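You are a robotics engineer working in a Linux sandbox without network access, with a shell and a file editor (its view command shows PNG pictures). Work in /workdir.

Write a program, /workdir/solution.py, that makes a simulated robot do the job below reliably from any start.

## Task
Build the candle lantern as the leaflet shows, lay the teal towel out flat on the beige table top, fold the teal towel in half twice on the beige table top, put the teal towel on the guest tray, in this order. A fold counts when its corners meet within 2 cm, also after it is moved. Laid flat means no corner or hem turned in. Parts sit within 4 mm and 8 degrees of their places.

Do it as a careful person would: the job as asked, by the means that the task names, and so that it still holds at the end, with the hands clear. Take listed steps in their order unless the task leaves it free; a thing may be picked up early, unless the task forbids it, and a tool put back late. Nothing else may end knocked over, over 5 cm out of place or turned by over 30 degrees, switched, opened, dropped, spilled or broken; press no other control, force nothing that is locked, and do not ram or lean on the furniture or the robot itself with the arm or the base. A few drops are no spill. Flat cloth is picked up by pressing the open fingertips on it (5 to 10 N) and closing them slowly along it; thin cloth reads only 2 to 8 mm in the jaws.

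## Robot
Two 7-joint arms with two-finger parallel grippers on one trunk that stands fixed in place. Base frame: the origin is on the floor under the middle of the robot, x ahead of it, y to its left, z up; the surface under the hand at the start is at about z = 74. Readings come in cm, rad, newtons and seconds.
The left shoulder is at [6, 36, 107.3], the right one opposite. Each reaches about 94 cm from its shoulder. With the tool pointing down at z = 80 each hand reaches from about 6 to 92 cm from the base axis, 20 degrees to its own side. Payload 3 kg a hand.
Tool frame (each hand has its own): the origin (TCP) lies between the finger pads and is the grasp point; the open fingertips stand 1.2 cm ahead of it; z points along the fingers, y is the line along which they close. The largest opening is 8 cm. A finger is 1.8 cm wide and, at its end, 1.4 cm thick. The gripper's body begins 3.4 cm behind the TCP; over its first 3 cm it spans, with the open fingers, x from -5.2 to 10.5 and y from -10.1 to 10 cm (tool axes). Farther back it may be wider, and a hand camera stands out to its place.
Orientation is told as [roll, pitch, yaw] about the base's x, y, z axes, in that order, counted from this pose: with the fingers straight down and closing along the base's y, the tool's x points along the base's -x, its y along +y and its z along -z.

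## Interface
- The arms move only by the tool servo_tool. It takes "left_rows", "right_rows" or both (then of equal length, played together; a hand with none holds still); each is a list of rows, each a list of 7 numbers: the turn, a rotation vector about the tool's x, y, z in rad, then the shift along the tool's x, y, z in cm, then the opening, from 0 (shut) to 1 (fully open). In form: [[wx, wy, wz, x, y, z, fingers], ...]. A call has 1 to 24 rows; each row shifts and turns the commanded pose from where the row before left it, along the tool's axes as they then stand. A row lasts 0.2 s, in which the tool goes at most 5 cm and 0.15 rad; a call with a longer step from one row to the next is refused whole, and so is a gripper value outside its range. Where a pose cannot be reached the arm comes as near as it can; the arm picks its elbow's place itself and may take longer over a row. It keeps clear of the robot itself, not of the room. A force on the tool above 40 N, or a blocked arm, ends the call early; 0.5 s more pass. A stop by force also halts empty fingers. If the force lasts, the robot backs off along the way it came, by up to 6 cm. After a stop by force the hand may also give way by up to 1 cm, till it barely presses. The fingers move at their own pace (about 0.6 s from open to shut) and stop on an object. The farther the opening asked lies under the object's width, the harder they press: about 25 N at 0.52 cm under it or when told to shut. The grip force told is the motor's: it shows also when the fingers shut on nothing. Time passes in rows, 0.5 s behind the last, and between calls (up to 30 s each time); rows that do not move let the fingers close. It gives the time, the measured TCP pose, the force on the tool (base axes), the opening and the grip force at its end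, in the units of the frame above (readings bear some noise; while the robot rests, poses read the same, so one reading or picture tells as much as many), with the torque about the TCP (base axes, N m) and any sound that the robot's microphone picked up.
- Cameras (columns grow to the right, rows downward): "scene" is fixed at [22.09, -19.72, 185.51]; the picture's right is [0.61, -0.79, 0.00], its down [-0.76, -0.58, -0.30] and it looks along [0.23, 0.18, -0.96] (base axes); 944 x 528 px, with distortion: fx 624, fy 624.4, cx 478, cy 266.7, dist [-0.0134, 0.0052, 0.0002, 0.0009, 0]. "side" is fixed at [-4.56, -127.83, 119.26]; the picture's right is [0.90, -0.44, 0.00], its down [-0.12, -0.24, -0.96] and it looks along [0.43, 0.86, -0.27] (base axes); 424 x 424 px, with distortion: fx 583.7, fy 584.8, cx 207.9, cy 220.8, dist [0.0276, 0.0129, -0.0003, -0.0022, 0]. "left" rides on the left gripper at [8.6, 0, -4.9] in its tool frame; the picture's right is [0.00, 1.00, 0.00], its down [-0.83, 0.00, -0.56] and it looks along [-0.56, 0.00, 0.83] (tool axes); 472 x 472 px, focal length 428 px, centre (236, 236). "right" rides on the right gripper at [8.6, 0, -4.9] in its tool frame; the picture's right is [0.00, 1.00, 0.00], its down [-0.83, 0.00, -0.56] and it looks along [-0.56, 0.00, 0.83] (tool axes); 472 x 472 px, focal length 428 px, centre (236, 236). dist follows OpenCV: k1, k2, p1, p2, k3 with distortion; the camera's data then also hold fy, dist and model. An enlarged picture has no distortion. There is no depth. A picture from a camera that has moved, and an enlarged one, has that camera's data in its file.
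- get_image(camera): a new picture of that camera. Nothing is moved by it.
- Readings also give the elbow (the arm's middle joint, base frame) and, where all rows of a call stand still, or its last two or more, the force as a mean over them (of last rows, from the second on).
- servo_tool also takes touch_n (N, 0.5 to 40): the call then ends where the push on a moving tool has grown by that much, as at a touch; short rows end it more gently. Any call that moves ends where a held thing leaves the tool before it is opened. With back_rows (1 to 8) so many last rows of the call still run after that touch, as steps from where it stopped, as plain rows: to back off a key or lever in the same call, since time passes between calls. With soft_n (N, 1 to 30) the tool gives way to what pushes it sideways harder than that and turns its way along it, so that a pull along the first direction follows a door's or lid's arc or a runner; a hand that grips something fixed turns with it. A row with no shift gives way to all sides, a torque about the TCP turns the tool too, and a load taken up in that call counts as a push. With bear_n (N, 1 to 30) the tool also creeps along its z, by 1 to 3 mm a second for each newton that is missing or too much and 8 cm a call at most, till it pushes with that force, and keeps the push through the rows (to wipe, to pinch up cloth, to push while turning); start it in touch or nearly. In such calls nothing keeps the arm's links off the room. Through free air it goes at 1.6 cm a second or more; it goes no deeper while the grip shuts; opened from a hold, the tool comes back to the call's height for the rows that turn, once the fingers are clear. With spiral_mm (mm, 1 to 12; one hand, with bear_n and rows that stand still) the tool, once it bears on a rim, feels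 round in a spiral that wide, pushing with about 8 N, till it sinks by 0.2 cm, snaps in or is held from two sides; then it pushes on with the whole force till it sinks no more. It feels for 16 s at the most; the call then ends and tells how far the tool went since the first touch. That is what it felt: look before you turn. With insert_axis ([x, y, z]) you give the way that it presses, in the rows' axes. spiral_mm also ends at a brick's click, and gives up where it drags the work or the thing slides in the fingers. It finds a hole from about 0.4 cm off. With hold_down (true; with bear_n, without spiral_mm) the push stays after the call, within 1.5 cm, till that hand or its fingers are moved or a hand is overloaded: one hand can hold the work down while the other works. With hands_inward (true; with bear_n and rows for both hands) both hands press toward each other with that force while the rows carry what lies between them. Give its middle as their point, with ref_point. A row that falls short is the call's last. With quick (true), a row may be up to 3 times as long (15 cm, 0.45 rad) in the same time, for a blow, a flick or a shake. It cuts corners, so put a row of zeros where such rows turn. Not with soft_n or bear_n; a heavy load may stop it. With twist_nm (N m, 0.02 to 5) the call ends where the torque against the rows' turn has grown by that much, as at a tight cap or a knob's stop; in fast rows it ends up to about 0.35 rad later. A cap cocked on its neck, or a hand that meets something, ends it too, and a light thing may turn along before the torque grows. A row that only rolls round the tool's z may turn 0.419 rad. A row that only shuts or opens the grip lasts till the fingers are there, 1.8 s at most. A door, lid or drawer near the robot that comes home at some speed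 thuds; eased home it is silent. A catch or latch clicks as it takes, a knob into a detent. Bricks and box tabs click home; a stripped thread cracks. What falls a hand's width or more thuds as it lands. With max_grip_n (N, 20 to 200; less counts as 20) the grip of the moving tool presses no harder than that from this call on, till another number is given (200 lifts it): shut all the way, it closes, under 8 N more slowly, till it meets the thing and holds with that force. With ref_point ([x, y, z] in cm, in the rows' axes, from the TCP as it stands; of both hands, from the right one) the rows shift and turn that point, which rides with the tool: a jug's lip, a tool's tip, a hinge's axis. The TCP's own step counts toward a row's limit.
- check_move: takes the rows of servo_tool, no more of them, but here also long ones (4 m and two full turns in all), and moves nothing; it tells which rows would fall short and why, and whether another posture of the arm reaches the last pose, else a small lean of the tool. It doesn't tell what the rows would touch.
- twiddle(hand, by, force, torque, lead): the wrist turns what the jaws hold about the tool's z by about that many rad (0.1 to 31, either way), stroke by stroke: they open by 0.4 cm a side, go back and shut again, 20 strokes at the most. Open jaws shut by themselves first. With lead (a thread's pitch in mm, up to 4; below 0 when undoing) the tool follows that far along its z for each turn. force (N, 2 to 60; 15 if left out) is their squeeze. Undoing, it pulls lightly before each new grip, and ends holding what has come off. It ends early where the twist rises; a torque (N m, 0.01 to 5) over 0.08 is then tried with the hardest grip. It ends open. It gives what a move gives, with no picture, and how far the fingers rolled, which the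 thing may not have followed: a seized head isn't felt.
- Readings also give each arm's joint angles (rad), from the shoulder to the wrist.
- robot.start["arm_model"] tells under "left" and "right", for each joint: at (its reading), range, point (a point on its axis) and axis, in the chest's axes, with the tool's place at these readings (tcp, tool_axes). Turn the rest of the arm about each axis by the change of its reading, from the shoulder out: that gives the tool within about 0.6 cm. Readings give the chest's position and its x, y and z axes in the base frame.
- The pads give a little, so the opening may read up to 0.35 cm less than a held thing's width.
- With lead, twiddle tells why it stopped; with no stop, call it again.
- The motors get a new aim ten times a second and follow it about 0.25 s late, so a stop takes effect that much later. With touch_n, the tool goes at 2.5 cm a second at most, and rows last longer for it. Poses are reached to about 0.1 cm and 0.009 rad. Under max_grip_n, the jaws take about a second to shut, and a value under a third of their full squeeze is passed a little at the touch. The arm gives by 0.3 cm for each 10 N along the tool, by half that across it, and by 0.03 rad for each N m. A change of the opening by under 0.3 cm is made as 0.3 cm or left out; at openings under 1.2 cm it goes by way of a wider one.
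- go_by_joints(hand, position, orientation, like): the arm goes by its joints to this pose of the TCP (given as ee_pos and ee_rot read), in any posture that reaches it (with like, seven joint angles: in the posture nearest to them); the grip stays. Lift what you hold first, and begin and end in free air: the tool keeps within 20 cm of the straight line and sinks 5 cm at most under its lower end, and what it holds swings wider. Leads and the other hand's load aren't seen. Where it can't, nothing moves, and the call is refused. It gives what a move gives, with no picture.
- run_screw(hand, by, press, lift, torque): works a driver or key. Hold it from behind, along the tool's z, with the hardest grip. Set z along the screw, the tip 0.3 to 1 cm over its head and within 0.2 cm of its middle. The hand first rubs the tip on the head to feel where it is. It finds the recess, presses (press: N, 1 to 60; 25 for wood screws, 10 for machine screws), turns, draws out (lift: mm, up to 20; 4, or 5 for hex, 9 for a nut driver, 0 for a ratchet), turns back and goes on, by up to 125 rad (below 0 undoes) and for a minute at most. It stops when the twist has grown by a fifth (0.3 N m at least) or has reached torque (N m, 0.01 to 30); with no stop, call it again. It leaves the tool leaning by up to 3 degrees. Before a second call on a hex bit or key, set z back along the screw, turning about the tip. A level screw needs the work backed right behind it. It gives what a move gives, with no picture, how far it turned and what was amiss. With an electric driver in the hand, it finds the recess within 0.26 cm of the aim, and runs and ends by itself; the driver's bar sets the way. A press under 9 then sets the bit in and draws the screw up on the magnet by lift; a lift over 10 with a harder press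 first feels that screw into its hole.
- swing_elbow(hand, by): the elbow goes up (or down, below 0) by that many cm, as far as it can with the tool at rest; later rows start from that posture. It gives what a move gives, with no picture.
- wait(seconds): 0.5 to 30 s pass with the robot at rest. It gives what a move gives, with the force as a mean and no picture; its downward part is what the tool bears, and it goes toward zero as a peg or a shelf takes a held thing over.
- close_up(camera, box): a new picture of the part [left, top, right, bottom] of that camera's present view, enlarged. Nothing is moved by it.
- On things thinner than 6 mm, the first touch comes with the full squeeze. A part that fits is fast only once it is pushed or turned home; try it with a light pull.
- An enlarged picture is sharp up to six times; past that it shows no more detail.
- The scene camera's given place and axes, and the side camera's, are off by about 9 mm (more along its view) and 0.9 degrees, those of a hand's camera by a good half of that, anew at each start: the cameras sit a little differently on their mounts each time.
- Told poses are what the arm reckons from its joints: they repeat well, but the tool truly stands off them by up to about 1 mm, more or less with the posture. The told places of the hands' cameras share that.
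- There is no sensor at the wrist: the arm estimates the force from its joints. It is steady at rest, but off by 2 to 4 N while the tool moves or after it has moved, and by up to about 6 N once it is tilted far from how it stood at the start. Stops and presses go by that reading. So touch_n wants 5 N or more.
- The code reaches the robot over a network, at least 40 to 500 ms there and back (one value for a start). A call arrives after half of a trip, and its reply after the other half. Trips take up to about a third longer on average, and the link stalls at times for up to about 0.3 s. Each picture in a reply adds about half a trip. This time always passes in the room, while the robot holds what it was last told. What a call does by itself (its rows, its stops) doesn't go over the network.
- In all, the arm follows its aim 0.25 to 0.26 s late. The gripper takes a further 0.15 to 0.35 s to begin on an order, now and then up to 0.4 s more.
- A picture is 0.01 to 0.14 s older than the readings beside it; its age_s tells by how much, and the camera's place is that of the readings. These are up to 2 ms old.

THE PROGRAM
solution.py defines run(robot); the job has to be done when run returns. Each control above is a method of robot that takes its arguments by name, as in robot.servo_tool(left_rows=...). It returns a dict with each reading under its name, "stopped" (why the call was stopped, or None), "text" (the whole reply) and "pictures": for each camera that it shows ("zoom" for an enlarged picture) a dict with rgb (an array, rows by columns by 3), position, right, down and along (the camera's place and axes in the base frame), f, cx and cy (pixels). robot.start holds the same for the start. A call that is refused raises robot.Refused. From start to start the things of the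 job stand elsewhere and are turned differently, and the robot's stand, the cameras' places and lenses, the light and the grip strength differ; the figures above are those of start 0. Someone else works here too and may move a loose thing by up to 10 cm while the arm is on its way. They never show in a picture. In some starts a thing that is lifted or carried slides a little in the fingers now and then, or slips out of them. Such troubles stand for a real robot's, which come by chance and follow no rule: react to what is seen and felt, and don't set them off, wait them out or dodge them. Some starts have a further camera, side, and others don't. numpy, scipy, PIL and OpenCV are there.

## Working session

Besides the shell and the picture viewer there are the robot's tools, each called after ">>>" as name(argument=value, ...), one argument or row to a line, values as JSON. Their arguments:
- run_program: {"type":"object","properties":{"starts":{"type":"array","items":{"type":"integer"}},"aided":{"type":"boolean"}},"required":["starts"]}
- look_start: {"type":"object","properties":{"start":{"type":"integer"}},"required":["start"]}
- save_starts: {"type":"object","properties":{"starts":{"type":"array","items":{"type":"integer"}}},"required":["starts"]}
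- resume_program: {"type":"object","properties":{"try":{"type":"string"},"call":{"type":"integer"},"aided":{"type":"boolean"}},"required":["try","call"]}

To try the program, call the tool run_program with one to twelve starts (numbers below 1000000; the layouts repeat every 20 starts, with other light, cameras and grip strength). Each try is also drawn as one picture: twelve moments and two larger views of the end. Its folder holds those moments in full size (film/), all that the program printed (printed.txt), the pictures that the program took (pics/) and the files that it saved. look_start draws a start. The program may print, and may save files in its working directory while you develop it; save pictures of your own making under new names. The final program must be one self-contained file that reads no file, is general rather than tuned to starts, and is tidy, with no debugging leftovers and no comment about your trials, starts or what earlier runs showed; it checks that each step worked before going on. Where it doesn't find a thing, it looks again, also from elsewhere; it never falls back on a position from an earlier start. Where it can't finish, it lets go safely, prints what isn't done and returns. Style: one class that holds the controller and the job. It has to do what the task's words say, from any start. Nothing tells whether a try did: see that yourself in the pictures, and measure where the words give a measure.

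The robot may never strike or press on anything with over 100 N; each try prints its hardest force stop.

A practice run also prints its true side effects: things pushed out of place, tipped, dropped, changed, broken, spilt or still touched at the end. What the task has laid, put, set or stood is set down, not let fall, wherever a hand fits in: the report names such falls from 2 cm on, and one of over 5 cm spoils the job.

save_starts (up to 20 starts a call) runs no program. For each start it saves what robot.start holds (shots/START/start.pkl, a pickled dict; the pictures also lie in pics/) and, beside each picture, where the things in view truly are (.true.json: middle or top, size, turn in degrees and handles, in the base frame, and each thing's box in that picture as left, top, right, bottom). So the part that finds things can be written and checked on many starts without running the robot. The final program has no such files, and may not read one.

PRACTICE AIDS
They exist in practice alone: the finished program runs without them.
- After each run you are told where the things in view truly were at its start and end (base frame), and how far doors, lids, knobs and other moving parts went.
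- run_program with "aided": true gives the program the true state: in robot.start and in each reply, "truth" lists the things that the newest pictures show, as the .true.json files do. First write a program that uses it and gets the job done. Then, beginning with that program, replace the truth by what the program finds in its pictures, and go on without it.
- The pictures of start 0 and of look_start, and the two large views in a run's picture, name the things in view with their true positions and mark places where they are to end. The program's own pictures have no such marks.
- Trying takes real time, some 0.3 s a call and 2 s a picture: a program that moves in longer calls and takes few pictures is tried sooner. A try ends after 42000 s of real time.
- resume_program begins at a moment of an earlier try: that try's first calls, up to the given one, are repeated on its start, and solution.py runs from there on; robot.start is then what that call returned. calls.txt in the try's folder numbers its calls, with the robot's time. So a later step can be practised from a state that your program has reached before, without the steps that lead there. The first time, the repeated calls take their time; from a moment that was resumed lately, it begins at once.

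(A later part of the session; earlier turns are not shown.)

```bash
cd /workdir; cat dev/lant.py dev/e7.py dev/e12.py dev/runner.py
```

```text
PARTS={'brass candle cup':(2.9,2.2,2.3),'votive candle':(1.85,5.4,4.2),'amber glass chimney':(2.6,8.5,6.8)}
class L(C):
    def xy(s,n): return A(*s.truth[n]['centre'][:2])
    def clear(s,h,xy,yaw,n):
        R=rot(0,0,yaw); worst=9
        for m,(r,H,_) in PARTS.items():
            if m==n or TZ+H<TZ+PARTS[n][2]+2.6: continue
            x,y=R[:2,:2].T@(s.xy(m)-xy)
            for x0,x1,w in((-5.2,4,10.2),(0,11,3.5)):
                worst=min(worst,math.hypot(max(x0-x,0,x-x1),max(abs(y)-w,0))-r)
        return worst
    def yaw(s,h,xy,n):
        return max(np.arange(-1.6,1.61,0.2),key=lambda a:min(s.clear(h,xy,a,n),2)-0.3*abs(a))
    def pick(s,h,n):
        r,H,gz=PARTS[n]
        for k in range(3):
            xy=s.xy(n); R=rot(0,0,s.yaw(h,xy,n))
            s.path({h:[(A(*s.pose[h][0][:2],max(s.pose[h][0][2],TZ+20)),),(A(*xy,TZ+H+11),R,1)]}); s.shot(h,'hover_'+n.split()[-1])
            if np.linalg.norm(xy-s.xy(n))>0.3: print('MOVED',n,xy,s.xy(n)); continue
            s.path({h:[(A(*xy,TZ+gz),)]},v=3)
            s.play({h:[(*s.pose[h],0)]}); s.say('grip',n); s.shot(h,'grip_'+n.split()[-1]); return
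    def lantern(s):
        s.path({'left':[(*s.eye((s.cx-13,min(s.cy+36,34)),48,0.3),1)],'right':[(*s.eye((s.cx-10,s.cy-30),48,0.3),1)]})
        s.shot('left','parts'); s.shot('right','tray'); s.pic('scene','scene')
        pocket=lambda:A(*s.truth['guest tray']['centre'][:2])+13.5*A(math.cos(math.radians(s.truth['guest tray']['yaw']+90)),math.sin(math.radians(s.truth['guest tray']['yaw']+90)))
        for pitch,yaw,H in((0.45,0,20),(0,-1.2,16),(0,0,14),(0,1.2,16)):
            p,R=s.eye(pocket(),H+2,pitch,yaw); s.path({'right':[(p,R,1)]}); s.shot('right','pocket')
        s.path({'right':[s.park('right')]})
        for n,(r,H,gz) in PARTS.items():
            tag=n.split()[-1]
            if wrist('right',A(*s.xy(n),TZ+12),rot())>66:
                s.pick('left',n)
                tw=A(*s.truth['teal towel']['centre'][:2]); best=None
                for x in np.arange(s.cx-29,s.cx-10,2.):
                    for y in np.arange(-10,40,2.):
                        q=A(x,y); c=min([np.linalg.norm(q-tw)-18]+[np.linalg.norm(q-s.xy(m))-9 for m in PARTS if m!=n]+[67-wrist('right',A(x,y,TZ+12),rot()),wrist('left',A(x,y,TZ+3),rot())-23])
                        if best is None or c>best[0]: best=(c,q)
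                q=best[1]; print('relay',best); R=rot(0,0,s.yaw('left',q,n)); z=TZ+gz+10
                s.path({'left':[(A(*s.pose['left'][0][:2],z),),(A(*q,z),R)]}); s.shot('left','held_'+tag); s.say('carried',s.truth[n])
                s.path({'left':[(A(*q,TZ+gz+0.8),)]},v=3)
                s.path({'left':[(A(*q,TZ+gz-0.5),)]},v=0.3,touch_n=5); s.say('down')
                s.play({'left':[(*s.pose['left'],1)]}); s.path({'left':[(A(*q,TZ+22),),s.park('left')]}); s.shot('left','left_'+tag)
            else: s.path({'left':[s.park('left')]})
            s.pick('right',n); z=TZ+gz+11; q=pocket() if 'cup' in n else s.xy('brass candle cup')
            s.path({'right':[(A(*s.pose['right'][0][:2],z),),(A(s.cx-14,s.cy-20,z+1),rot()),(A(q[0]+2,q[1],z+4),)]}); s.shot('right','held_'+tag); s.say('carried',s.truth[n])
            q=pocket() if 'cup' in n else s.xy('brass candle cup')
            top={'cup':2.2,'candle':3.5,'chimney':7}[tag]
            s.path({'right':[(A(*q,TZ+gz+top+2),),(A(*q,TZ+gz+top),)]},v=2); s.shot('right','over_'+tag)
            s.path({'right':[(A(*q,TZ+gz+0.2),)]},v=0.4,touch_n=6); s.say('seated',n,'dz',round(s.last['right_ee_pos'][2]-TZ-gz,2))
            if s.last['right_ee_pos'][2]-TZ-gz>1.35:
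                r=s.play({'right':[(*s.pose['right'],0)]*2},bear_n=8,spiral_mm=4); print(r['text'].split('\n')[-1]); s.say('spiral','dz',round(s.last['right_ee_pos'][2]-TZ-gz,2))
            s.play({'right':[(*s.pose['right'],1)]}); s.path({'right':[(A(*q,TZ+H+13),)]},v=3); s.shot('right','done_'+tag); print(s.truth[n],pocket())
            s.path({'right':[(A(q[0]-8,q[1]+4,TZ+26),)]})
        s.tw('lantern')
    def corners_true(s): return np.array(s.truth['teal towel']['own_corners'])[:,:2]
    def fold1(s,v):
        K=s.corners_true(); o=np.argsort(K[:,0]); near,far=K[o[:2]],K[o[2:]]; near=near[np.argsort(near[:,1])]; far=far[np.argsort(far[:,1])]
        G={};Tg={}
        for i,h in enumerate(('right','left')):
            u=unit(far[i]-near[i]); w=unit(near[1-i]-near[i])
            a,b,c,tilt,gap=[(3.0,2.0,u,0,3),(1.6,2.0,u,0.1,4),(1.6,3.0,w,0,3),(2.3,2.0,u,0,2)][v]
            R=rot(0,0,s.yaw_for(c,(1.57 if v!=2 else 0)*sgn(h)))
            R=Rot.from_rotvec(-tilt*A(*perp(u),0)).as_matrix()@R
            xy=near[i]+a*u+b*w; G[h]=(xy,s.fit(h,A(*xy,76),R)); Tg[h]=far[i]-(a-1.2)*u+b*w
        s.path({h:[(A(*G[h][0],TZ+22),G[h][1],0.5)] for h in G})
        bad=s.pinch(G,gap)
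        if bad: bad=s.pinch({h:(G[h][0]+0.7*u,G[h][1]) for h in bad},gap)
        if bad: raise Miss()
        P={}
        for h in G:
            a,b=G[h][0],Tg[h]; R=rot(0,0,Rot.from_matrix(G[h][1]@R0).as_euler('xyz')[2])
            if v!=2: R=Rot.from_rotvec(A(0,-0.2,0)).as_matrix()@R
            P[h]=[(A(*(a+(b-a)*f),TZ+1.2+z),R if f>0.4 else None) for f,z in((0.15,7),(0.5,12),(0.85,7),(1,3),(1,1.4))]
        s.path(P,v=2.5); s.pic(s.side,f'h{s.k:02d}f'); s.pic('left',f'f{s.k:02d}'); s.tw('fold1 held')
        s.let_go(G); return s.survey('fold1')
    def fold2(s,v):
        K=s.corners_true(); o=np.argsort(K[:,1]); a,b=K[o[2:]].mean(0),K[o[:2]].mean(0); u=unit(b-a); w=perp(u)*np.sign(-perp(u)[0])
        off,tilt,gap,side=[(3.6,0,4,6.5),(2.0,0.15,5,6.5),(4.5,0,6,6.5)][v]
        xy=a+off*u+side*w; tg=b-(off-1.5)*u+side*w; R0_=rot(0,0,s.yaw_for(u)); R=Rot.from_rotvec(-tilt*A(*perp(u),0)).as_matrix()@R0_
        s.path({'right':[s.park('right')],'left':[(A(*xy,TZ+22),R,0.6)]})
        if s.pinch({'left':(xy,R)},gap,9): raise Miss()
        s.path({'left':[(A(*(xy+(tg-xy)*f),TZ+1.2+z),R0_) for f,z in((0.15,10),(0.5,17),(0.85,10),(1,4.5),(1,2.4))]},v=3); s.pic(s.side,f'h{s.k:02d}f'); s.pic('left',f'f{s.k:02d}'); s.tw('fold2 held')
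        s.let_go(['left'],gap+1); return s.survey('fold2')
    def carry(s,T,v):
        (c0,c1),(w,l),ang=cv2.minAreaRect(T.pts.astype(np.float32)); c=A(c0,c1); u=A(math.cos(math.radians(ang)),math.sin(math.radians(ang)))
        if w>l: w,l=l,w
        else: u=perp(u)
        u*=np.sign(u[1]); print('packet',c,w,l,u)
        end,off,gap=[(-1,4.5,6),(1,4.5,6),(0,0,8)][v]
        xy=c+end*u*(l/2-off); R=rot(0,0,s.yaw_for(u))
        s.path({'right':[(A(*xy,TZ+22),R,1)]})
        s.path({'right':[(A(*xy,TZ+6),R,gap/8),(A(*xy,TZ+3.6),)]},v=3)
        s.play({'right':[(*s.pose['right'],g) for g in [gap/8]+list(np.linspace(gap/8,0,9)[1:])+[0]]},bear_n=10); s.grip['right']=0; s.say('pinched'); s.pic('right',f'g{s.k:02d}r')
        bay=A(*s.truth['guest tray_top']['top'][:2]); R=Rz(math.pi/2*(1 if end<=0 else -1))@rot()
        if end==0:
            s.path({'right':[(A(*xy,TZ+20),),(A(*bay,TZ+20),R)]},v=3); s.pic(s.side,f'h{s.k:02d}f')
            s.path({'right':[(A(*bay,TZ+4),)]},v=2)
        else:
            e=bay+A(-(l/2-off)-1,0)
            s.path({'right':[(A(*(xy-end*u*5),TZ+12),),(A(*(xy-end*u*8),TZ+26),),(A(bay[0]+4,bay[1],TZ+26),R)]},v=3); s.pic(s.side,f'h{s.k:02d}f')
            s.path({'right':[(A(bay[0]+8,bay[1],TZ+21),),(A(*e,TZ+8)+A(4,0,0),),(A(*e,TZ+4),s.fit('right',A(*e,TZ+4),R))]},v=2)
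        s.let_go(['right'],gap)
        s.path({'right':[(*s.eye(bay,40,0.4),1)]}); T=s.top('right','tray'); s.show(T,'tray')
def pinch2(s,G,gap,force=9.5,thick=0.5,end=1.3):
    s.path({h:[(A(*xy,TZ+thick+6),R,gap/8),(A(*xy,TZ+thick+2.4),)] for h,(xy,R) in G.items()},v=3)
    f0=np.mean([s.last[h+'_wrist_force'][2] for h in G])
    s.path({h:[(A(*xy,TZ+thick+1.1),)] for h,(xy,R) in G.items()},v=0.5,touch_n=8)
    s.say('touch'); n=math.ceil((gap-end)/0.36); F=float(np.clip(force+f0,force-1,force+3))
    gs=[gap]*3+list(np.linspace(gap,end,n+1)[1:])+[0]
    for k in range(3):
        r=s.play({h:[(*s.pose[h],g/8) for g in gs] for h in G},bear_n=F); s.say('pinched',[s.last[h+'_finger_force'] for h in G])
        if not r['stopped']: break
        g=max(s.last[h+'_finger_gap'] for h in G); gs=[x for x in gs if x<g-0.1] or [0]
    for h in G: s.grip[h]=0
    s.path({h:[(s.pose[h][0]+A(0,0,2.),)] for h in G},v=1.5); s.say('lifted')
def job(robot):
    s=L(robot); s.pic('right'); s.tw('start')
    s.park=lambda h:(A(52,sgn(h)*33,116),rot(),1)
    s.note(robot.go_by_joints(hand='left',position=[52,33,116],orientation=[0,0,0],like=[0.07,-0.2,0,2.2,0,1.1,0.07])); s.sync('left'); s.say('reset',s.last['left_joint angles'],s.last['left_elbow'])
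    K=s.corners_true(); o=np.argsort(K[:,0]); near,far=K[o[:2]],K[o[2:]]; near=near[np.argsort(near[:,1])]; fi=o[2:][np.argsort(far[:,1])]; far=K[fi]
    G={};U={};Wd={}
    for i,h in enumerate(('right','left')):
        u=unit(far[i]-near[i]); w=unit(near[1-i]-near[i]); a,b,gap=2.0,2.0,4.6
        G[h]=(near[i]+a*u+b*w,rot(0,0,s.yaw_for(u,1.57*sgn(h)))); U[h]=(u,w); Wd[h]=np.linalg.norm(far[i]-near[i])
    s.path({h:[(A(*G[h][0],TZ+18),G[h][1],0.6)] for h in G}); s.say('over',s.last['left_joint angles'],s.last['left_elbow'])
    pinch2(s,G,gap)
    RR={h:Rot.from_rotvec(A(0,-0.2,0)).as_matrix()@G[h][1] for h in G}
    s.path({h:[(A(*(G[h][0]+f*U[h][0]),TZ+1.2+z),RR[h] if f>5 else None) for f,z in((3,7),(11,12),(16,11))] for h in G},v=2.5)
    s.shot('left','mid'); s.shot('right','mid'); s.tw('mid'); far=s.corners_true()[fi]; P={}
    for i,h in enumerate(('right','left')):
        u,w=U[h]; M=(far[i]-G[h][0])@u; Lh=Wd[h]-M; tg=far[i]-Lh*u+2*w; print(h,M,Lh,tg)
        P[h]=[(A(*(tg-1.5*u),TZ+7),),(A(*tg,TZ+4.2),),(A(*tg,TZ+2.8),)]
    s.path(P,v=2.5); s.shot('left','held'); s.tw('fold1 held')
    s.let_go(G); s.shot('left','rel'); s.tw('released')
    s.path({'left':[s.park('left')],'right':[(*s.eye(far.mean(0)-A(7,0),55,0.4),1)]}); T=s.top('right','fold1'); s.show(T,'fold1'); s.say('parked',s.last['left_joint angles'],s.last['left_elbow'])
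    # fold 2
    (c0,c1),(w,l),ang=cv2.minAreaRect(T.pts.astype(np.float32)); c=A(c0,c1); u=A(math.cos(math.radians(ang)),math.sin(math.radians(ang)))
    if w>l: w,l=l,w
    else: u=perp(u)
    u*=-np.sign(u[1]); v=perp(u); print('strip',c,w,l,u,v)
    a,gap=2.4,5.6; xy=c-u*(l/2-a)+1.5*v; R=rot(0,0,s.yaw_for(u))
    s.path({'right':[s.park('right')],'left':[(A(*xy,TZ+16),R,0.7)]})
    pinch2(s,{'left':(xy,R)},gap,thick=1.1,end=2.4); s.pic('side','h1'); s.shot('left','pinch2'); s.tw('pinch2')
    R2=Rot.from_rotvec(-0.2*A(*v,0)).as_matrix()@R
    s.path({'left':[(A(*(xy+f*u),TZ+1.2+z),R2 if f>5 else None) for f,z in((4,10),(16,18),(28,15))]},v=2.5); s.pic('side','h2'); s.shot('left','mid2'); s.tw('mid2')
    K=s.corners_true(); e=K[np.argsort(K[:,1])[:2]].mean(0); M=(e-xy)@u; Lh=l-M; tg=xy+(M-Lh)*u; print(M,Lh,tg)
    s.path({'left':[(A(*(tg-1.5*u),TZ+9),),(A(*tg,TZ+5.2),),(A(*tg,TZ+3.8),)]},v=2.5); s.pic('side','h3'); s.shot('left','held2'); s.tw('held2')
    s.let_go(['left'],5.5)
    s.path({'left':[s.park('left')]}); s.path({'right':[(*s.eye(c+u*l/4,40,0.4),1)]}); T=s.top('right','fold2'); s.show(T,'fold2'); s.pic('side','h4')
    (c0,c1),(w,l),ang=cv2.minAreaRect(T.pts.astype(np.float32)); c=A(c0,c1); u=A(math.cos(math.radians(ang)),math.sin(math.radians(ang)))
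    if w>l: w,l=l,w
    else: u=perp(u)
    u*=np.sign(u[1]); print('packet',c,w,l,u)
    xy=c; R=rot(0,0,s.yaw_for(u))
    s.path({'right':[(A(*xy,TZ+16),R,1)]})
    pinch2(s,{'right':(xy,R)},8,force=11,thick=2.4,end=3); s.pic('side','h5'); s.shot('right','pinch3'); s.tw('pinch3')
    bay=A(s.cx-16.5,s.cy-34.5); R=rot(0,0,-math.pi/2)
    s.path({'right':[(A(*xy,TZ+18),),(A(*bay,TZ+18),R)]},v=3); s.pic('side','h6'); s.tw('carried')
    s.path({'right':[(A(*bay,TZ+4.5),)]},v=2); s.pic('side','h7'); s.tw('down')
    s.let_go(['right'],8)
    s.path({'right':[(*s.eye(bay,40,0.4),1)]}); T=s.top('right','tray'); s.show(T,'tray'); s.pic('side','h8')
def pinch2(s,G,gap,force=9.5,thick=0.5,end=1.3):
    s.path({h:[(A(*xy,TZ+thick+6),R,gap/8),(A(*xy,TZ+thick+2.4),)] for h,(xy,R) in G.items()},v=3)
    f0=np.mean([s.last[h+'_wrist_force'][2] for h in G])
    s.path({h:[(A(*xy,TZ+thick+1.1),)] for h,(xy,R) in G.items()},v=0.5,touch_n=8)
    s.say('touch'); n=math.ceil((gap-end)/0.36); F=float(np.clip(force+f0,force-1,force+3))
    gs=[gap]*3+list(np.linspace(gap,end,n+1)[1:])+[0]
    for k in range(3):
        r=s.play({h:[(*s.pose[h],g/8) for g in gs] for h in G},bear_n=F); s.say('pinched',[s.last[h+'_finger_force'] for h in G])
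        if not r['stopped']: break
        g=max(s.last[h+'_finger_gap'] for h in G); gs=[x for x in gs if x<g-0.1] or [0]
    for h in G: s.grip[h]=0
    s.path({h:[(s.pose[h][0]+A(0,0,2.),)] for h in G},v=1.5); s.say('lifted')

def rect(T):
    (c0,c1),(w,l),ang=cv2.minAreaRect(T.pts.astype(np.float32)); c=A(c0,c1); u=A(math.cos(math.radians(ang)),math.sin(math.radians(ang)))
    if w>l: w,l=l,w
    else: u=perp(u)
    u*=np.sign(u[1]); print('rect',c,w,l,u); return c,w,l,u

def look(s,tag): s.pic('side',tag); print(tag,s.last['right_ee_pos'],s.truth['teal towel']['own_corners'])
def drape(s,E,e,H,zend,RR,tag,var):
    run={0:H+3,1:H+9,2:H+9,3:H+5,4:H+5}[var]
    s.path({h:[(s.pose[h][0]*A(1,1,0)+A(0,0,TZ+H+2),),(A(*(E[h]-e*run),TZ+H+1.2),RR[h])] for h in E},v=3)
    s.note(s.r.wait(seconds=1.5)); look(s,tag+'b')
    way={0:[(run-2,H+0.3),(run-7,H-2),(H*0.45,H*0.62),(3,zend+2.2),(0,zend)],
         1:[(run-2,H+0.3),(run-11,H-2),(H*0.45,H*0.62),(3,zend+2.2),(0,zend)],
         2:[(run-3,H+0.3),(run-11,H-2.5),(H*0.45,H*0.6),(3,zend+2.2),(0,zend)],
         3:[(run-3,H),(run-8,H-3),(H*0.4,H*0.55),(3,zend+2.2),(0,zend)],4:None}[var]
    if var<4: s.path({h:[(A(*(E[h]-e*b),TZ+z),) for b,z in way] for h in E},v=[2,2,4.8,4.8][var])
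    else:
        way=[(run-8,H-2.5),(run*0.25,H*0.45),(1.5,zend+1.5),(0,zend)]
        s.play({h:[(A(*(E[h]-e*b),TZ+z),RR[h],0) for b,z in way] for h in E},quick=True)
    look(s,tag+'c')
def job(robot):
    s=L(robot); s.pic('right'); s.tw('start')
    s.park=lambda h:(A(52,sgn(h)*33,116),rot(),1)
    s.note(robot.go_by_joints(hand='left',position=[52,33,116],orientation=[0,0,0],like=[0.07,-0.2,0,2.2,0,1.1,0.07])); s.sync('left')
    K=s.corners_true(); o=np.argsort(K[:,0]); near,far=K[o[:2]],K[o[2:]]; near=near[np.argsort(near[:,1])]; fi=o[2:][np.argsort(far[:,1])]; far=K[fi]
    G={}
    for i,h in enumerate(('right','left')):
        u=unit(far[i]-near[i]); w=unit(near[1-i]-near[i])
        G[h]=((near[i]+far[i])/2+1.5*u+4*w,rot(0,0,s.yaw_for(u,1.57*sgn(h))))
    s.path({h:[(A(*G[h][0],TZ+18),G[h][1],0.8)] for h in G})
    pinch2(s,G,6); s.path({h:[(A(*G[h][0],TZ+16),)] for h in G},v=2.5)
    for var in (2,):
        if var==0: s.path({h:[(A(*G[h][0],TZ+16),)] for h in G},v=2.5); z0=1
        drape(s,{h:G[h][0]+A(-8,0) for h in G},A(-1,0),14.6,3.0,{h:G[h][1] for h in G},f'h1{var}',var) if var else None
    s.let_go(G,4)
    s.path({'left':[s.park('left')],'right':[(*s.eye((52,0),55,0.4),1)]}); T=s.top('right','fold1'); s.show(T,'fold1')
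    c,w,l,u=rect(T); v=-perp(u); xy=c+0.0*v-1.0*u; R=rot(0,0,s.yaw_for(u))
    s.path({'right':[(A(*xy,TZ+16),R,0.9)]})
    pinch2(s,{'right':(xy,R)},7,thick=1.1,end=2.0); look(s,'h2p')
    s.path({'right':[(A(*xy,TZ+25),)]},v=2.5)
    for var in (2,): drape(s,{'right':xy+A(0,10)},A(0,1),22.4,3.6,{'right':rot()},f'h2{var}',var)
    s.let_go(['right'],5)
    s.path({'right':[(*s.eye(c,40,0.4),1)]}); T=s.top('right','fold2'); s.show(T,'fold2'); s.pic('side','h2d')
    c,w,l,u=rect(T); v=-perp(u); xy=c+u*(l/2-7.0); R=rot(0,0,s.yaw_for(u))
    s.path({'right':[(A(*xy,TZ+16),R,1)]})
    pinch2(s,{'right':(xy,R)},7.4,force=11,thick=1.8,end=3); look(s,'h3a')
    bay=A(s.cx-16.5,s.cy-34.5); R=rot(0,0,math.pi/2); P=lambda x,z:A(bay[0]+x,bay[1],TZ+z)
    s.path({'right':[(A(*(xy-2*u),TZ+9),),(A(*(xy-5*u),TZ+19),),(P(4,20)+A(0,10,0),R),(P(8.5,19),)]},v=2.5); s.note(s.r.wait(seconds=1.5)); look(s,'h3b')
    lo=min(k[2] for k in s.truth['teal towel']['own_corners']); H=19-(lo-74.9); print('H',H)
    s.path({'right':[(P(8.5,H+0.6),)]},v=1)
    s.path({'right':[(P(7,H+0.2),),(P(1.5,H-2.5),),(P(-3.5,7.5),),(P(-5,5.2),)]},v=3); look(s,'h3c')
    s.path({'right':[(P(-5,3.4),)]},v=0.5,touch_n=7); s.say('down')
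    s.play({'right':[(*s.pose['right'],g/8) for g in [0,0]+list(np.linspace(2.4,8,10))+[8]]},bear_n=7); look(s,'h3d'); s.say('opened')
    s.path({'right':[(s.pose['right'][0]+A(0,0,8),)]},v=2)
    s.path({'right':[(*s.eye(bay,40,0.4),1)]}); T=s.top('right','tray'); s.show(T,'tray'); s.pic('side','h3e')
def run(robot):
    import io,sys,traceback
    out=sys.stdout; sys.stdout=open('log.txt','w')
    try: job(robot)
    except Exception: traceback.print_exc(file=sys.stdout)
    sys.stdout.close(); sys.stdout=out
```

```bash
cd /workdir; cat off/v0.py off/t1.py off/t2.py tools/mock.py tools/pk.py tools/lg.py tools/mont.py dev/e4.py dev/fk.py
```

```text
import pickle,glob,numpy as np,cv2,math,re
from scipy.spatial.transform import Rotation as Rot
from scipy.optimize import least_squares
from types import SimpleNamespace as NS
def vec(*a): return np.array(a,float)
class Cam: pass
def view(pic,fix=np.zeros(6)):
    axes=np.array([pic['right'],pic['down'],pic['along']],float)
    return NS(rgb=pic['rgb'],raw=pic,pos=np.array(pic['position'],float)+fix[:3]@axes,axes=Rot.from_rotvec(fix[3:]).as_matrix()@axes,f=pic['f'],c=vec(pic['cx'],pic['cy']),grad=None)
def project(v,P):
    d=(P-v.pos)@v.axes.T
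    return v.c+v.f*d[...,:2]/np.maximum(d[...,2:],1)
def sample(im,uv):
    u=uv.reshape(-1,uv.shape[-2],2).astype(np.float32)
    o=np.concatenate([cv2.remap(im,u[i:i+30000],None,cv2.INTER_LINEAR) for i in range(0,len(u),30000)])
    return o.reshape(uv.shape[:-1]+im.shape[2:])
def grads(rgb,sig=1.0):
    L=np.log(cv2.GaussianBlur(rgb.astype(np.float32),(0,0),sig)+20)
    return cv2.Sobel(L,-1,1,0,scale=1/8),cv2.Sobel(L,-1,0,1,scale=1/8)
def circle(r,z,n=48,a0=0,a1=2*np.pi):
    a=a0+(a1-a0)*(np.arange(n)+.5)/n
    return np.c_[r*np.cos(a),r*np.sin(a),np.full(n,z)],np.c_[-np.sin(a),np.cos(a),np.zeros(n)]
def score(v,model,C,g0=0.03,sig=1.0):
    if v.grad is None: v.grad=grads(v.rgb,sig)
    P,T=model; X=C[:,None]+P; uv=project(v,X); t=project(v,X+0.05*T)-uv; t/=np.linalg.norm(t,axis=-1,keepdims=True)+1e-9
    gx,gy=sample(v.grad[0],uv),sample(v.grad[1],uv)
    n=np.linalg.norm(gx*t[...,1:]-gy*t[...,:1],axis=-1); a=np.linalg.norm(gx*t[...,:1]+gy*t[...,1:],axis=-1)
    g=np.maximum(n-a,0); return (g/(g+g0)).mean(1)
def match(v,model,c,span,step=0.1,**k):
    c=np.array(c,float); span=np.array(span,float)
    for i in range(3):
        C=c+np.stack(np.meshgrid(*[np.arange(-int(s/step+.5),int(s/step+.5)+1)*step for s in span]),-1).reshape(-1,3)
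        S=score(v,model,C,**k); c=C[S.argmax()]; span=np.minimum(span,step); step/=3
    return c,S.max()
def join(*m): return tuple(np.concatenate(x) for x in zip(*m))
def load(f):
    c,tr,r=pickle.load(open(f,'rb')); T={}
    for t in tr or []: T[t['name']+('_top' if 'top' in t else '')]=t
    return c,T,r
def calibrate(pics,pts,z,zs=0.25):
    loc=[(p-view(c).pos)@view(c).axes.T for c,p in zip(pics,pts)]
    def res(q):
        out=[q[:3]/0.35,q[3:6]/0.006]
        for c,l in zip(pics,loc):
            v=view(c,q[:6]); d=(vec(*q[6:8],z)-v.pos)@v.axes.T
            out+=[(d[:2]-l[:2]*d[2]/l[2])/0.02,[(d[2]-l[2])/zs]]
        return np.concatenate(out)
    s=least_squares(res,np.r_[np.zeros(6),np.mean(pts,0)[:2]],x_scale=[1,1,1,.02,.02,.02,1,1]); return s.x,s.fun
exec(open('off/v0.py').read())
for i in range(20):
    s=pickle.load(open(f'shots/{i}/start.pkl','rb'))['pictures']
    print(i,[(round(s[h]['f'],1),s[h]['cx'],s[h]['cy'],s[h].get('dist'),s[h]['rgb'].shape[:2]) for h in('left','right')],end='\n' if i%4==3 else ' ') if i<4 or s['left'].get('dist') else None
for z,r in((75.5,2.975),(75.7,2.975),(75.9,2.975),(76.1,2.975)):
  o=[]
  for d in sorted(glob.glob('runs/006_start*')):
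    L=[load(f) for f in sorted(glob.glob(d+'/p0*_pocket.pkl'))]; t=vec(*L[0][1]['guest tray']['centre'][:2])+[13.5,0]
    M=[match(view(c),circle(r,0),(*t,z),(1.2,1.2,0.8)) for c,_,_ in L]
    q,f=calibrate([l[0] for l in L],[m[0] for m in M],z)
    o.append([*(q[6:]-t),np.abs(f[6:].reshape(-1,3)[:,:2]).max()*0.02,f[6:].reshape(-1,3)[:,2].mean()*0.25,(f[:6]**2).sum(),min(m[1] for m in M),np.mean([m[0][2] for m in M])-z])
  o=np.array(o); print(z,r,'mean',o.mean(0).round(3),'sd',o.std(0).round(3))
exec(open('off/v0.py').read())
np.set_printoptions(suppress=True,linewidth=200)
N={'cup':'brass candle cup','candle':'votive candle','chimney':'amber glass chimney'}
FIX={}
for d in sorted(glob.glob('runs/006_start*')):
    L=[load(f) for f in sorted(glob.glob(d+'/p0*_pocket.pkl'))]; t=vec(*L[0][1]['guest tray']['centre'][:2])+[13.5,0]; z=75.55
    M=[match(view(c),circle(2.975,0),(*t,z),(1.2,1.2,0.8)) for c,_,_ in L]
    q,f=calibrate([l[0] for l in L],[m[0] for m in M],z); FIX[d]=q
pickle.dump(FIX,open('off/fix.pkl','wb'))
G={'cup':(join(circle(2.9,2.2),circle(2.69,2.2)),2.2),'candle':(circle(1.85,5.4),5.4),'chimney':(join(circle(2.6,8.5),circle(2.4,8.5)),8.5)}
for n in N:
    acc=[];err=[]
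    for d in FIX:
        for f in sorted(glob.glob(d+f'/p*_hover_{n}.pkl')):
            c,T,r=load(f)
            if np.linalg.norm(vec(*r['right_ee_pos'])-c['position'])>11 or N[n] not in T: continue
            t=vec(*T[N[n]]['centre'][:2],74)
            if np.linalg.norm(t[:2]-r['right_ee_pos'][:2])>2: continue
            v=view(c,FIX[d][:6]); p,s=match(v,G[n][0],t,(1,1,0)); err.append([*(p-t)[:2],s])
            rs=np.arange(1.6,3.05,0.025); zs=np.arange(0,G[n][1]+0.5,0.1)
            acc.append([[score(v,circle(r_,z_),p[None])[0] for r_ in rs] for z_ in zs])
    a=np.mean(acc,0); print(n,len(acc),np.round(err,2).tolist())
    from scipy import ndimage
    pk=np.argwhere((a==ndimage.maximum_filter(a,(3,5)))&(a>0.25)); print([(round(rs[j],3),round(zs[i],1),round(a[i,j],2)) for i,j in pk])
# crude kinematic stand-in to catch crashes before a real run
import pickle,json,glob,sys,runpy,os,numpy as np,cv2
from scipy.spatial.transform import Rotation as Rot
R0=np.diag([-1.,1.,-1.])
class Refused(Exception): pass
class M:
    Refused=Refused
    def __init__(s,i):
        s.start=pickle.load(open(f'/workdir/shots/{i}/start.pkl','rb'))
        s.truth=[t for f in glob.glob(f'/workdir/shots/{i}/pics/*.true.json') for t in json.load(open(f))['things']]
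        s.start['truth']=s.truth; s.r={k:v for k,v in s.start.items() if k not in('pictures',)}
        t=[t for t in s.truth if t['name']=='teal towel'][0]; c=t['centre']; s.c=c
        t['own_corners']=[[c[0]+a*15,c[1]+b*22,74.3] for a,b in((-1,-1),(-1,1),(1,1),(1,-1))]; t['lies_open']=0.88
    def servo_tool(s,**k):
        for h in('left','right'):
            p=np.array(s.r[h+'_ee_pos']); R=Rot.from_euler('xyz',s.r[h+'_ee_rot']).as_matrix()@R0
            for w in k.get(h+'_rows') or []:
                q=3 if k.get("quick") else 1; assert np.linalg.norm(w[:3])<=0.15*q and np.linalg.norm(w[3:6])<=5*q and 0<=w[6]<=1,w
                p=p+R@w[3:6]; R=R@Rot.from_rotvec(w[:3]).as_matrix(); s.r[h+'_finger_gap']=max(0.6,w[6]*8)
            s.r[h+'_ee_pos']=[round(float(x),2) for x in p]; s.r[h+'_ee_rot']=list(Rot.from_matrix(R@R0).as_euler('xyz'))
        s.r['t']+=0.5+0.2*len(k.get('left_rows') or k.get('right_rows')); return dict(s.r)
    def wait(s,seconds): return dict(s.r)
    def go_by_joints(s,hand,position,orientation,like=None):
        s.r[hand+"_ee_pos"]=list(position); s.r[hand+"_ee_rot"]=list(orientation); return dict(s.r)
    def get_image(s,camera):
        c=dict(s.start['pictures'][camera])
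        if camera in('left','right'):
            p=np.array(s.r[camera+'_ee_pos']); R=Rot.from_euler('xyz',s.r[camera+'_ee_rot']).as_matrix()@R0
            c.update(position=p+R@[8.6,0,-4.9],right=R@[0,1,0],down=R@[-.828,0,-.561],along=R@[-.561,0,.828])
            im=np.full((472,472,3),(200,160,100),np.uint8); d=np.array([[s.c[0]+a*8,s.c[1]+b*10,74.3] for a,b in((-1,-1),(-1,1),(1,1),(1,-1))])-c['position']
            cv2.fillPoly(im,[np.int32(236+428*np.c_[d@c['right'],d@c['down']]/np.maximum(d@c['along'],1)[:,None])],(70,120,115)); c['rgb']=im
        return {'pictures':{camera:c},'truth':s.truth,'stopped':None,'text':''}
os.makedirs('/tmp/mock',exist_ok=True); os.chdir('/tmp/mock')
runpy.run_path('/workdir/solution.py')['run'](M(int(sys.argv[1])))
import sys,pickle,cv2,subprocess,os
os.makedirs('/tmp/pk',exist_ok=True); out=[]
for f in sys.argv[3:]:
    if f.endswith('.pkl'):
        n='/tmp/pk/'+f.split('/')[-2].replace('start','')+'_'+os.path.basename(f)[:-4]+'.png'; cv2.imwrite(n,pickle.load(open(f,'rb'))[0]['rgb'][...,::-1]); out.append(n)
    else: out.append(f)
subprocess.run(['python','/workdir/tools/mont.py','/workdir/v/a.png',sys.argv[1],sys.argv[2]]+out)
import sys,re
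for l in open(sys.argv[1]):
    l=l.rstrip()
    if l.startswith('      '): 
        if '-t' in sys.argv: print('   ',re.sub(r'[\[\],]','',l.strip()))
        continue
    l=re.sub(r"\{'name.*?'centre': (\[.*?\]).*?'tilt': (\d+).*?\}",r'\1 tilt \2',l)
    l=re.sub(r'(\d+\.\d)\d+',r'\1',l) if '-f' not in sys.argv else l
    l=l.replace(' None','').replace(', ',' ').replace('the commanded pose is now the measured one','').replace('the force on the tool changed by as much as was asked; the commanded pose now lies on the row\'s line as far along as the tool got','TOUCH').replace('stopped in row','row').replace('amber glass ','').replace('brass candle ','').replace('votive ','').replace('np.float64','').replace('array','')
    print(l[:260])
import sys, cv2, numpy as np
def mont(ims, cols, w=None, labels=None):
    h0,w0=ims[0].shape[:2]
    if w is None: w=w0
    h=int(h0*w/w0)
    out=[]
    for i,im in enumerate(ims):
        s=min(w/im.shape[1],h/im.shape[0])
        r=cv2.resize(im,(int(im.shape[1]*s),int(im.shape[0]*s)),interpolation=cv2.INTER_AREA if s<1 else cv2.INTER_CUBIC)
        c=np.zeros((h,w,3),np.uint8); c[:r.shape[0],:r.shape[1]]=r
        if labels: cv2.putText(c,str(labels[i]),(4,16),cv2.FONT_HERSHEY_SIMPLEX,0.5,(0,0,255),2)
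        out.append(c)
    while len(out)%cols: out.append(np.zeros((h,w,3),np.uint8))
    return np.vstack([np.hstack(out[i:i+cols]) for i in range(0,len(out),cols)])
if __name__=='__main__':
    o,cols,w=sys.argv[1],int(sys.argv[2]),int(sys.argv[3]); fs=sys.argv[4:]
    cv2.imwrite(o,mont([cv2.imread(f) for f in fs],cols,w,[f.split('/')[-1][:-4] if 'shots' not in f else f.split('/')[1] for f in fs]))
V={61.33: (0, 0, 0, 0, 0, 0), 64.05: (1, 1, 1, 1, 0, 1), 62.8: (2, 0, 2, 2, 0, 2), 56.39: (3, 1, 0, 3, 0, 1), 51.23: (4, 0, 1, 0, 1, 2), 55.45: (5, 1, 2, 1, 1, 0), 61.77: (7, 0, 0, 2, 1, 2), 50.57: (9, 1, 1, 3, 1, 0), 63.5: (12, 0, 2, 0, 2, 1), 52.71: (13, 1, 0, 1, 2, 0), 53.52: (16, 0, 1, 2, 2, 1), 56.28: (18, 1, 2, 3, 2, 2)}
def job(robot):
    b=L(robot); v=V[robot.start['left_ee_pos'][0]]; print('variant',v)
    b.lantern()
    try:
        T,cs=b.flatten(v[1],v[2])
        if b.truth['teal towel']['lies_open']<0.9:
            K=np.array(b.truth['teal towel']['own_corners'])[:,:2]
            i=max(range(4),key=lambda i:np.linalg.norm(K[i]-K[(i+1)%4])-0.1*(K[i]+K[(i+1)%4])[0]); P=sorted([K[i],K[(i+1)%4]],key=lambda p:p[1])
            b.pair({h:(p,unit(T.pts[np.linalg.norm(T.pts-p,axis=1)<5].mean(0)-p)) for h,p in zip(('right','left'),P)},v[2]); b.survey('flat')
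        if b.truth['teal towel']['lies_open']<0.85: return
        b.fold1(v[3]); T,cs=b.fold2(v[4]); b.carry(T,v[5])
    except Miss: print('MISS')
def run(robot):
    import io,sys,traceback
    out=sys.stdout; sys.stdout=open('log.txt','w')
    try: job(robot)
    except Exception: traceback.print_exc(file=sys.stdout)
    sys.stdout.close(); sys.stdout=out
import numpy as np
from scipy.spatial.transform import Rotation as Rot
def fk(m,q):
    P=np.array(m['point']+[m['tcp']],float); Ax=np.array(m['axis'],float); T=np.array(m['tool_axes']).T
    for i in range(7):
        R=Rot.from_rotvec(Ax[i]/np.linalg.norm(Ax[i])*(q[i]-m['at'][i])).as_matrix()
        P[i+1:]=(P[i+1:]-P[i])@R.T+P[i]; Ax[i+1:]=Ax[i+1:]@R.T; T=R@T
    return P+[0,0,107.3],Ax,T
```

View /workdir/start0/pics/000_scene.png

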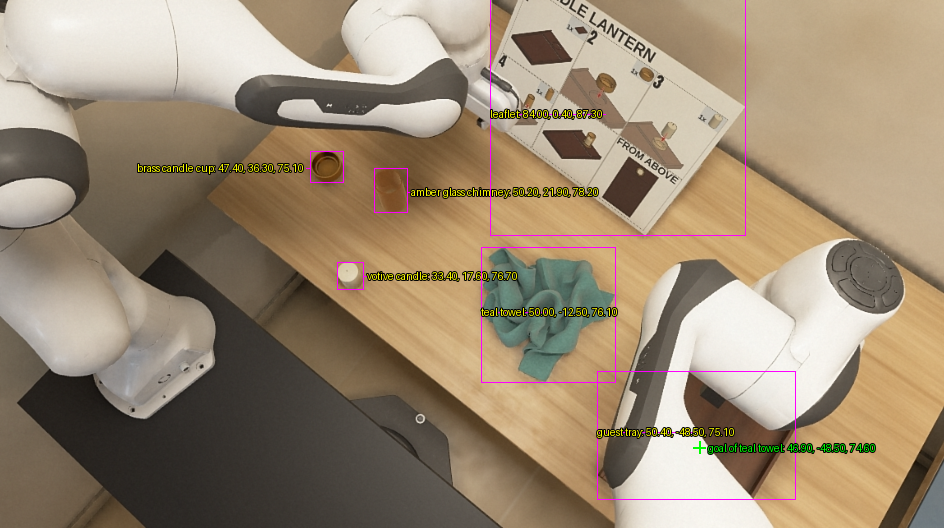

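```bash
cd /workdir; python tools/pk.py 4 400 runs/006_start*/p01_parts.pkl; cp v/a.png v/b.png; python tools/pk.py 4 400 runs/006_start*/p02_tray.pkl; ls runs/006_start0 | head -80
```

```text
calls.txt
film
film.png
g27r.pkl
g27r.png
g29l.pkl
g29l.png
g30l.pkl
g30l.png
g31l.pkl
g31l.png
log.txt
p01_parts.pkl
p02_tray.pkl
p03_pocket.pkl
p04_pocket.pkl
p05_pocket.pkl
p06_pocket.pkl
p07_hover_cup.pkl
p08_grip_cup.pkl
p09_held_cup.pkl
p10_left_cup.pkl
p11_hover_cup.pkl
p12_grip_cup.pkl
p13_held_cup.pkl
p14_over_cup.pkl
p15_done_cup.pkl
p16_hover_candle.pkl
p17_grip_candle.pkl
p18_held_candle.pkl
p19_over_candle.pkl
p20_done_candle.pkl
p21_hover_chimney.pkl
p22_grip_chimney.pkl
p23_held_chimney.pkl
p24_over_chimney.pkl
p25_done_chimney.pkl
p26_heap.pkl
p27_first.pkl
p28_tail.pkl
p29_tailtip.pkl
p30_tailtip.pkl
p31_tailtip.pkl
pics
printed.txt
scene.pkl
scene.png
solution.py
v26_heap.png
v27_first.png
v28_tail.png
v29_tailtip.png
v30_tailtip.png
v31_tailtip.png
```

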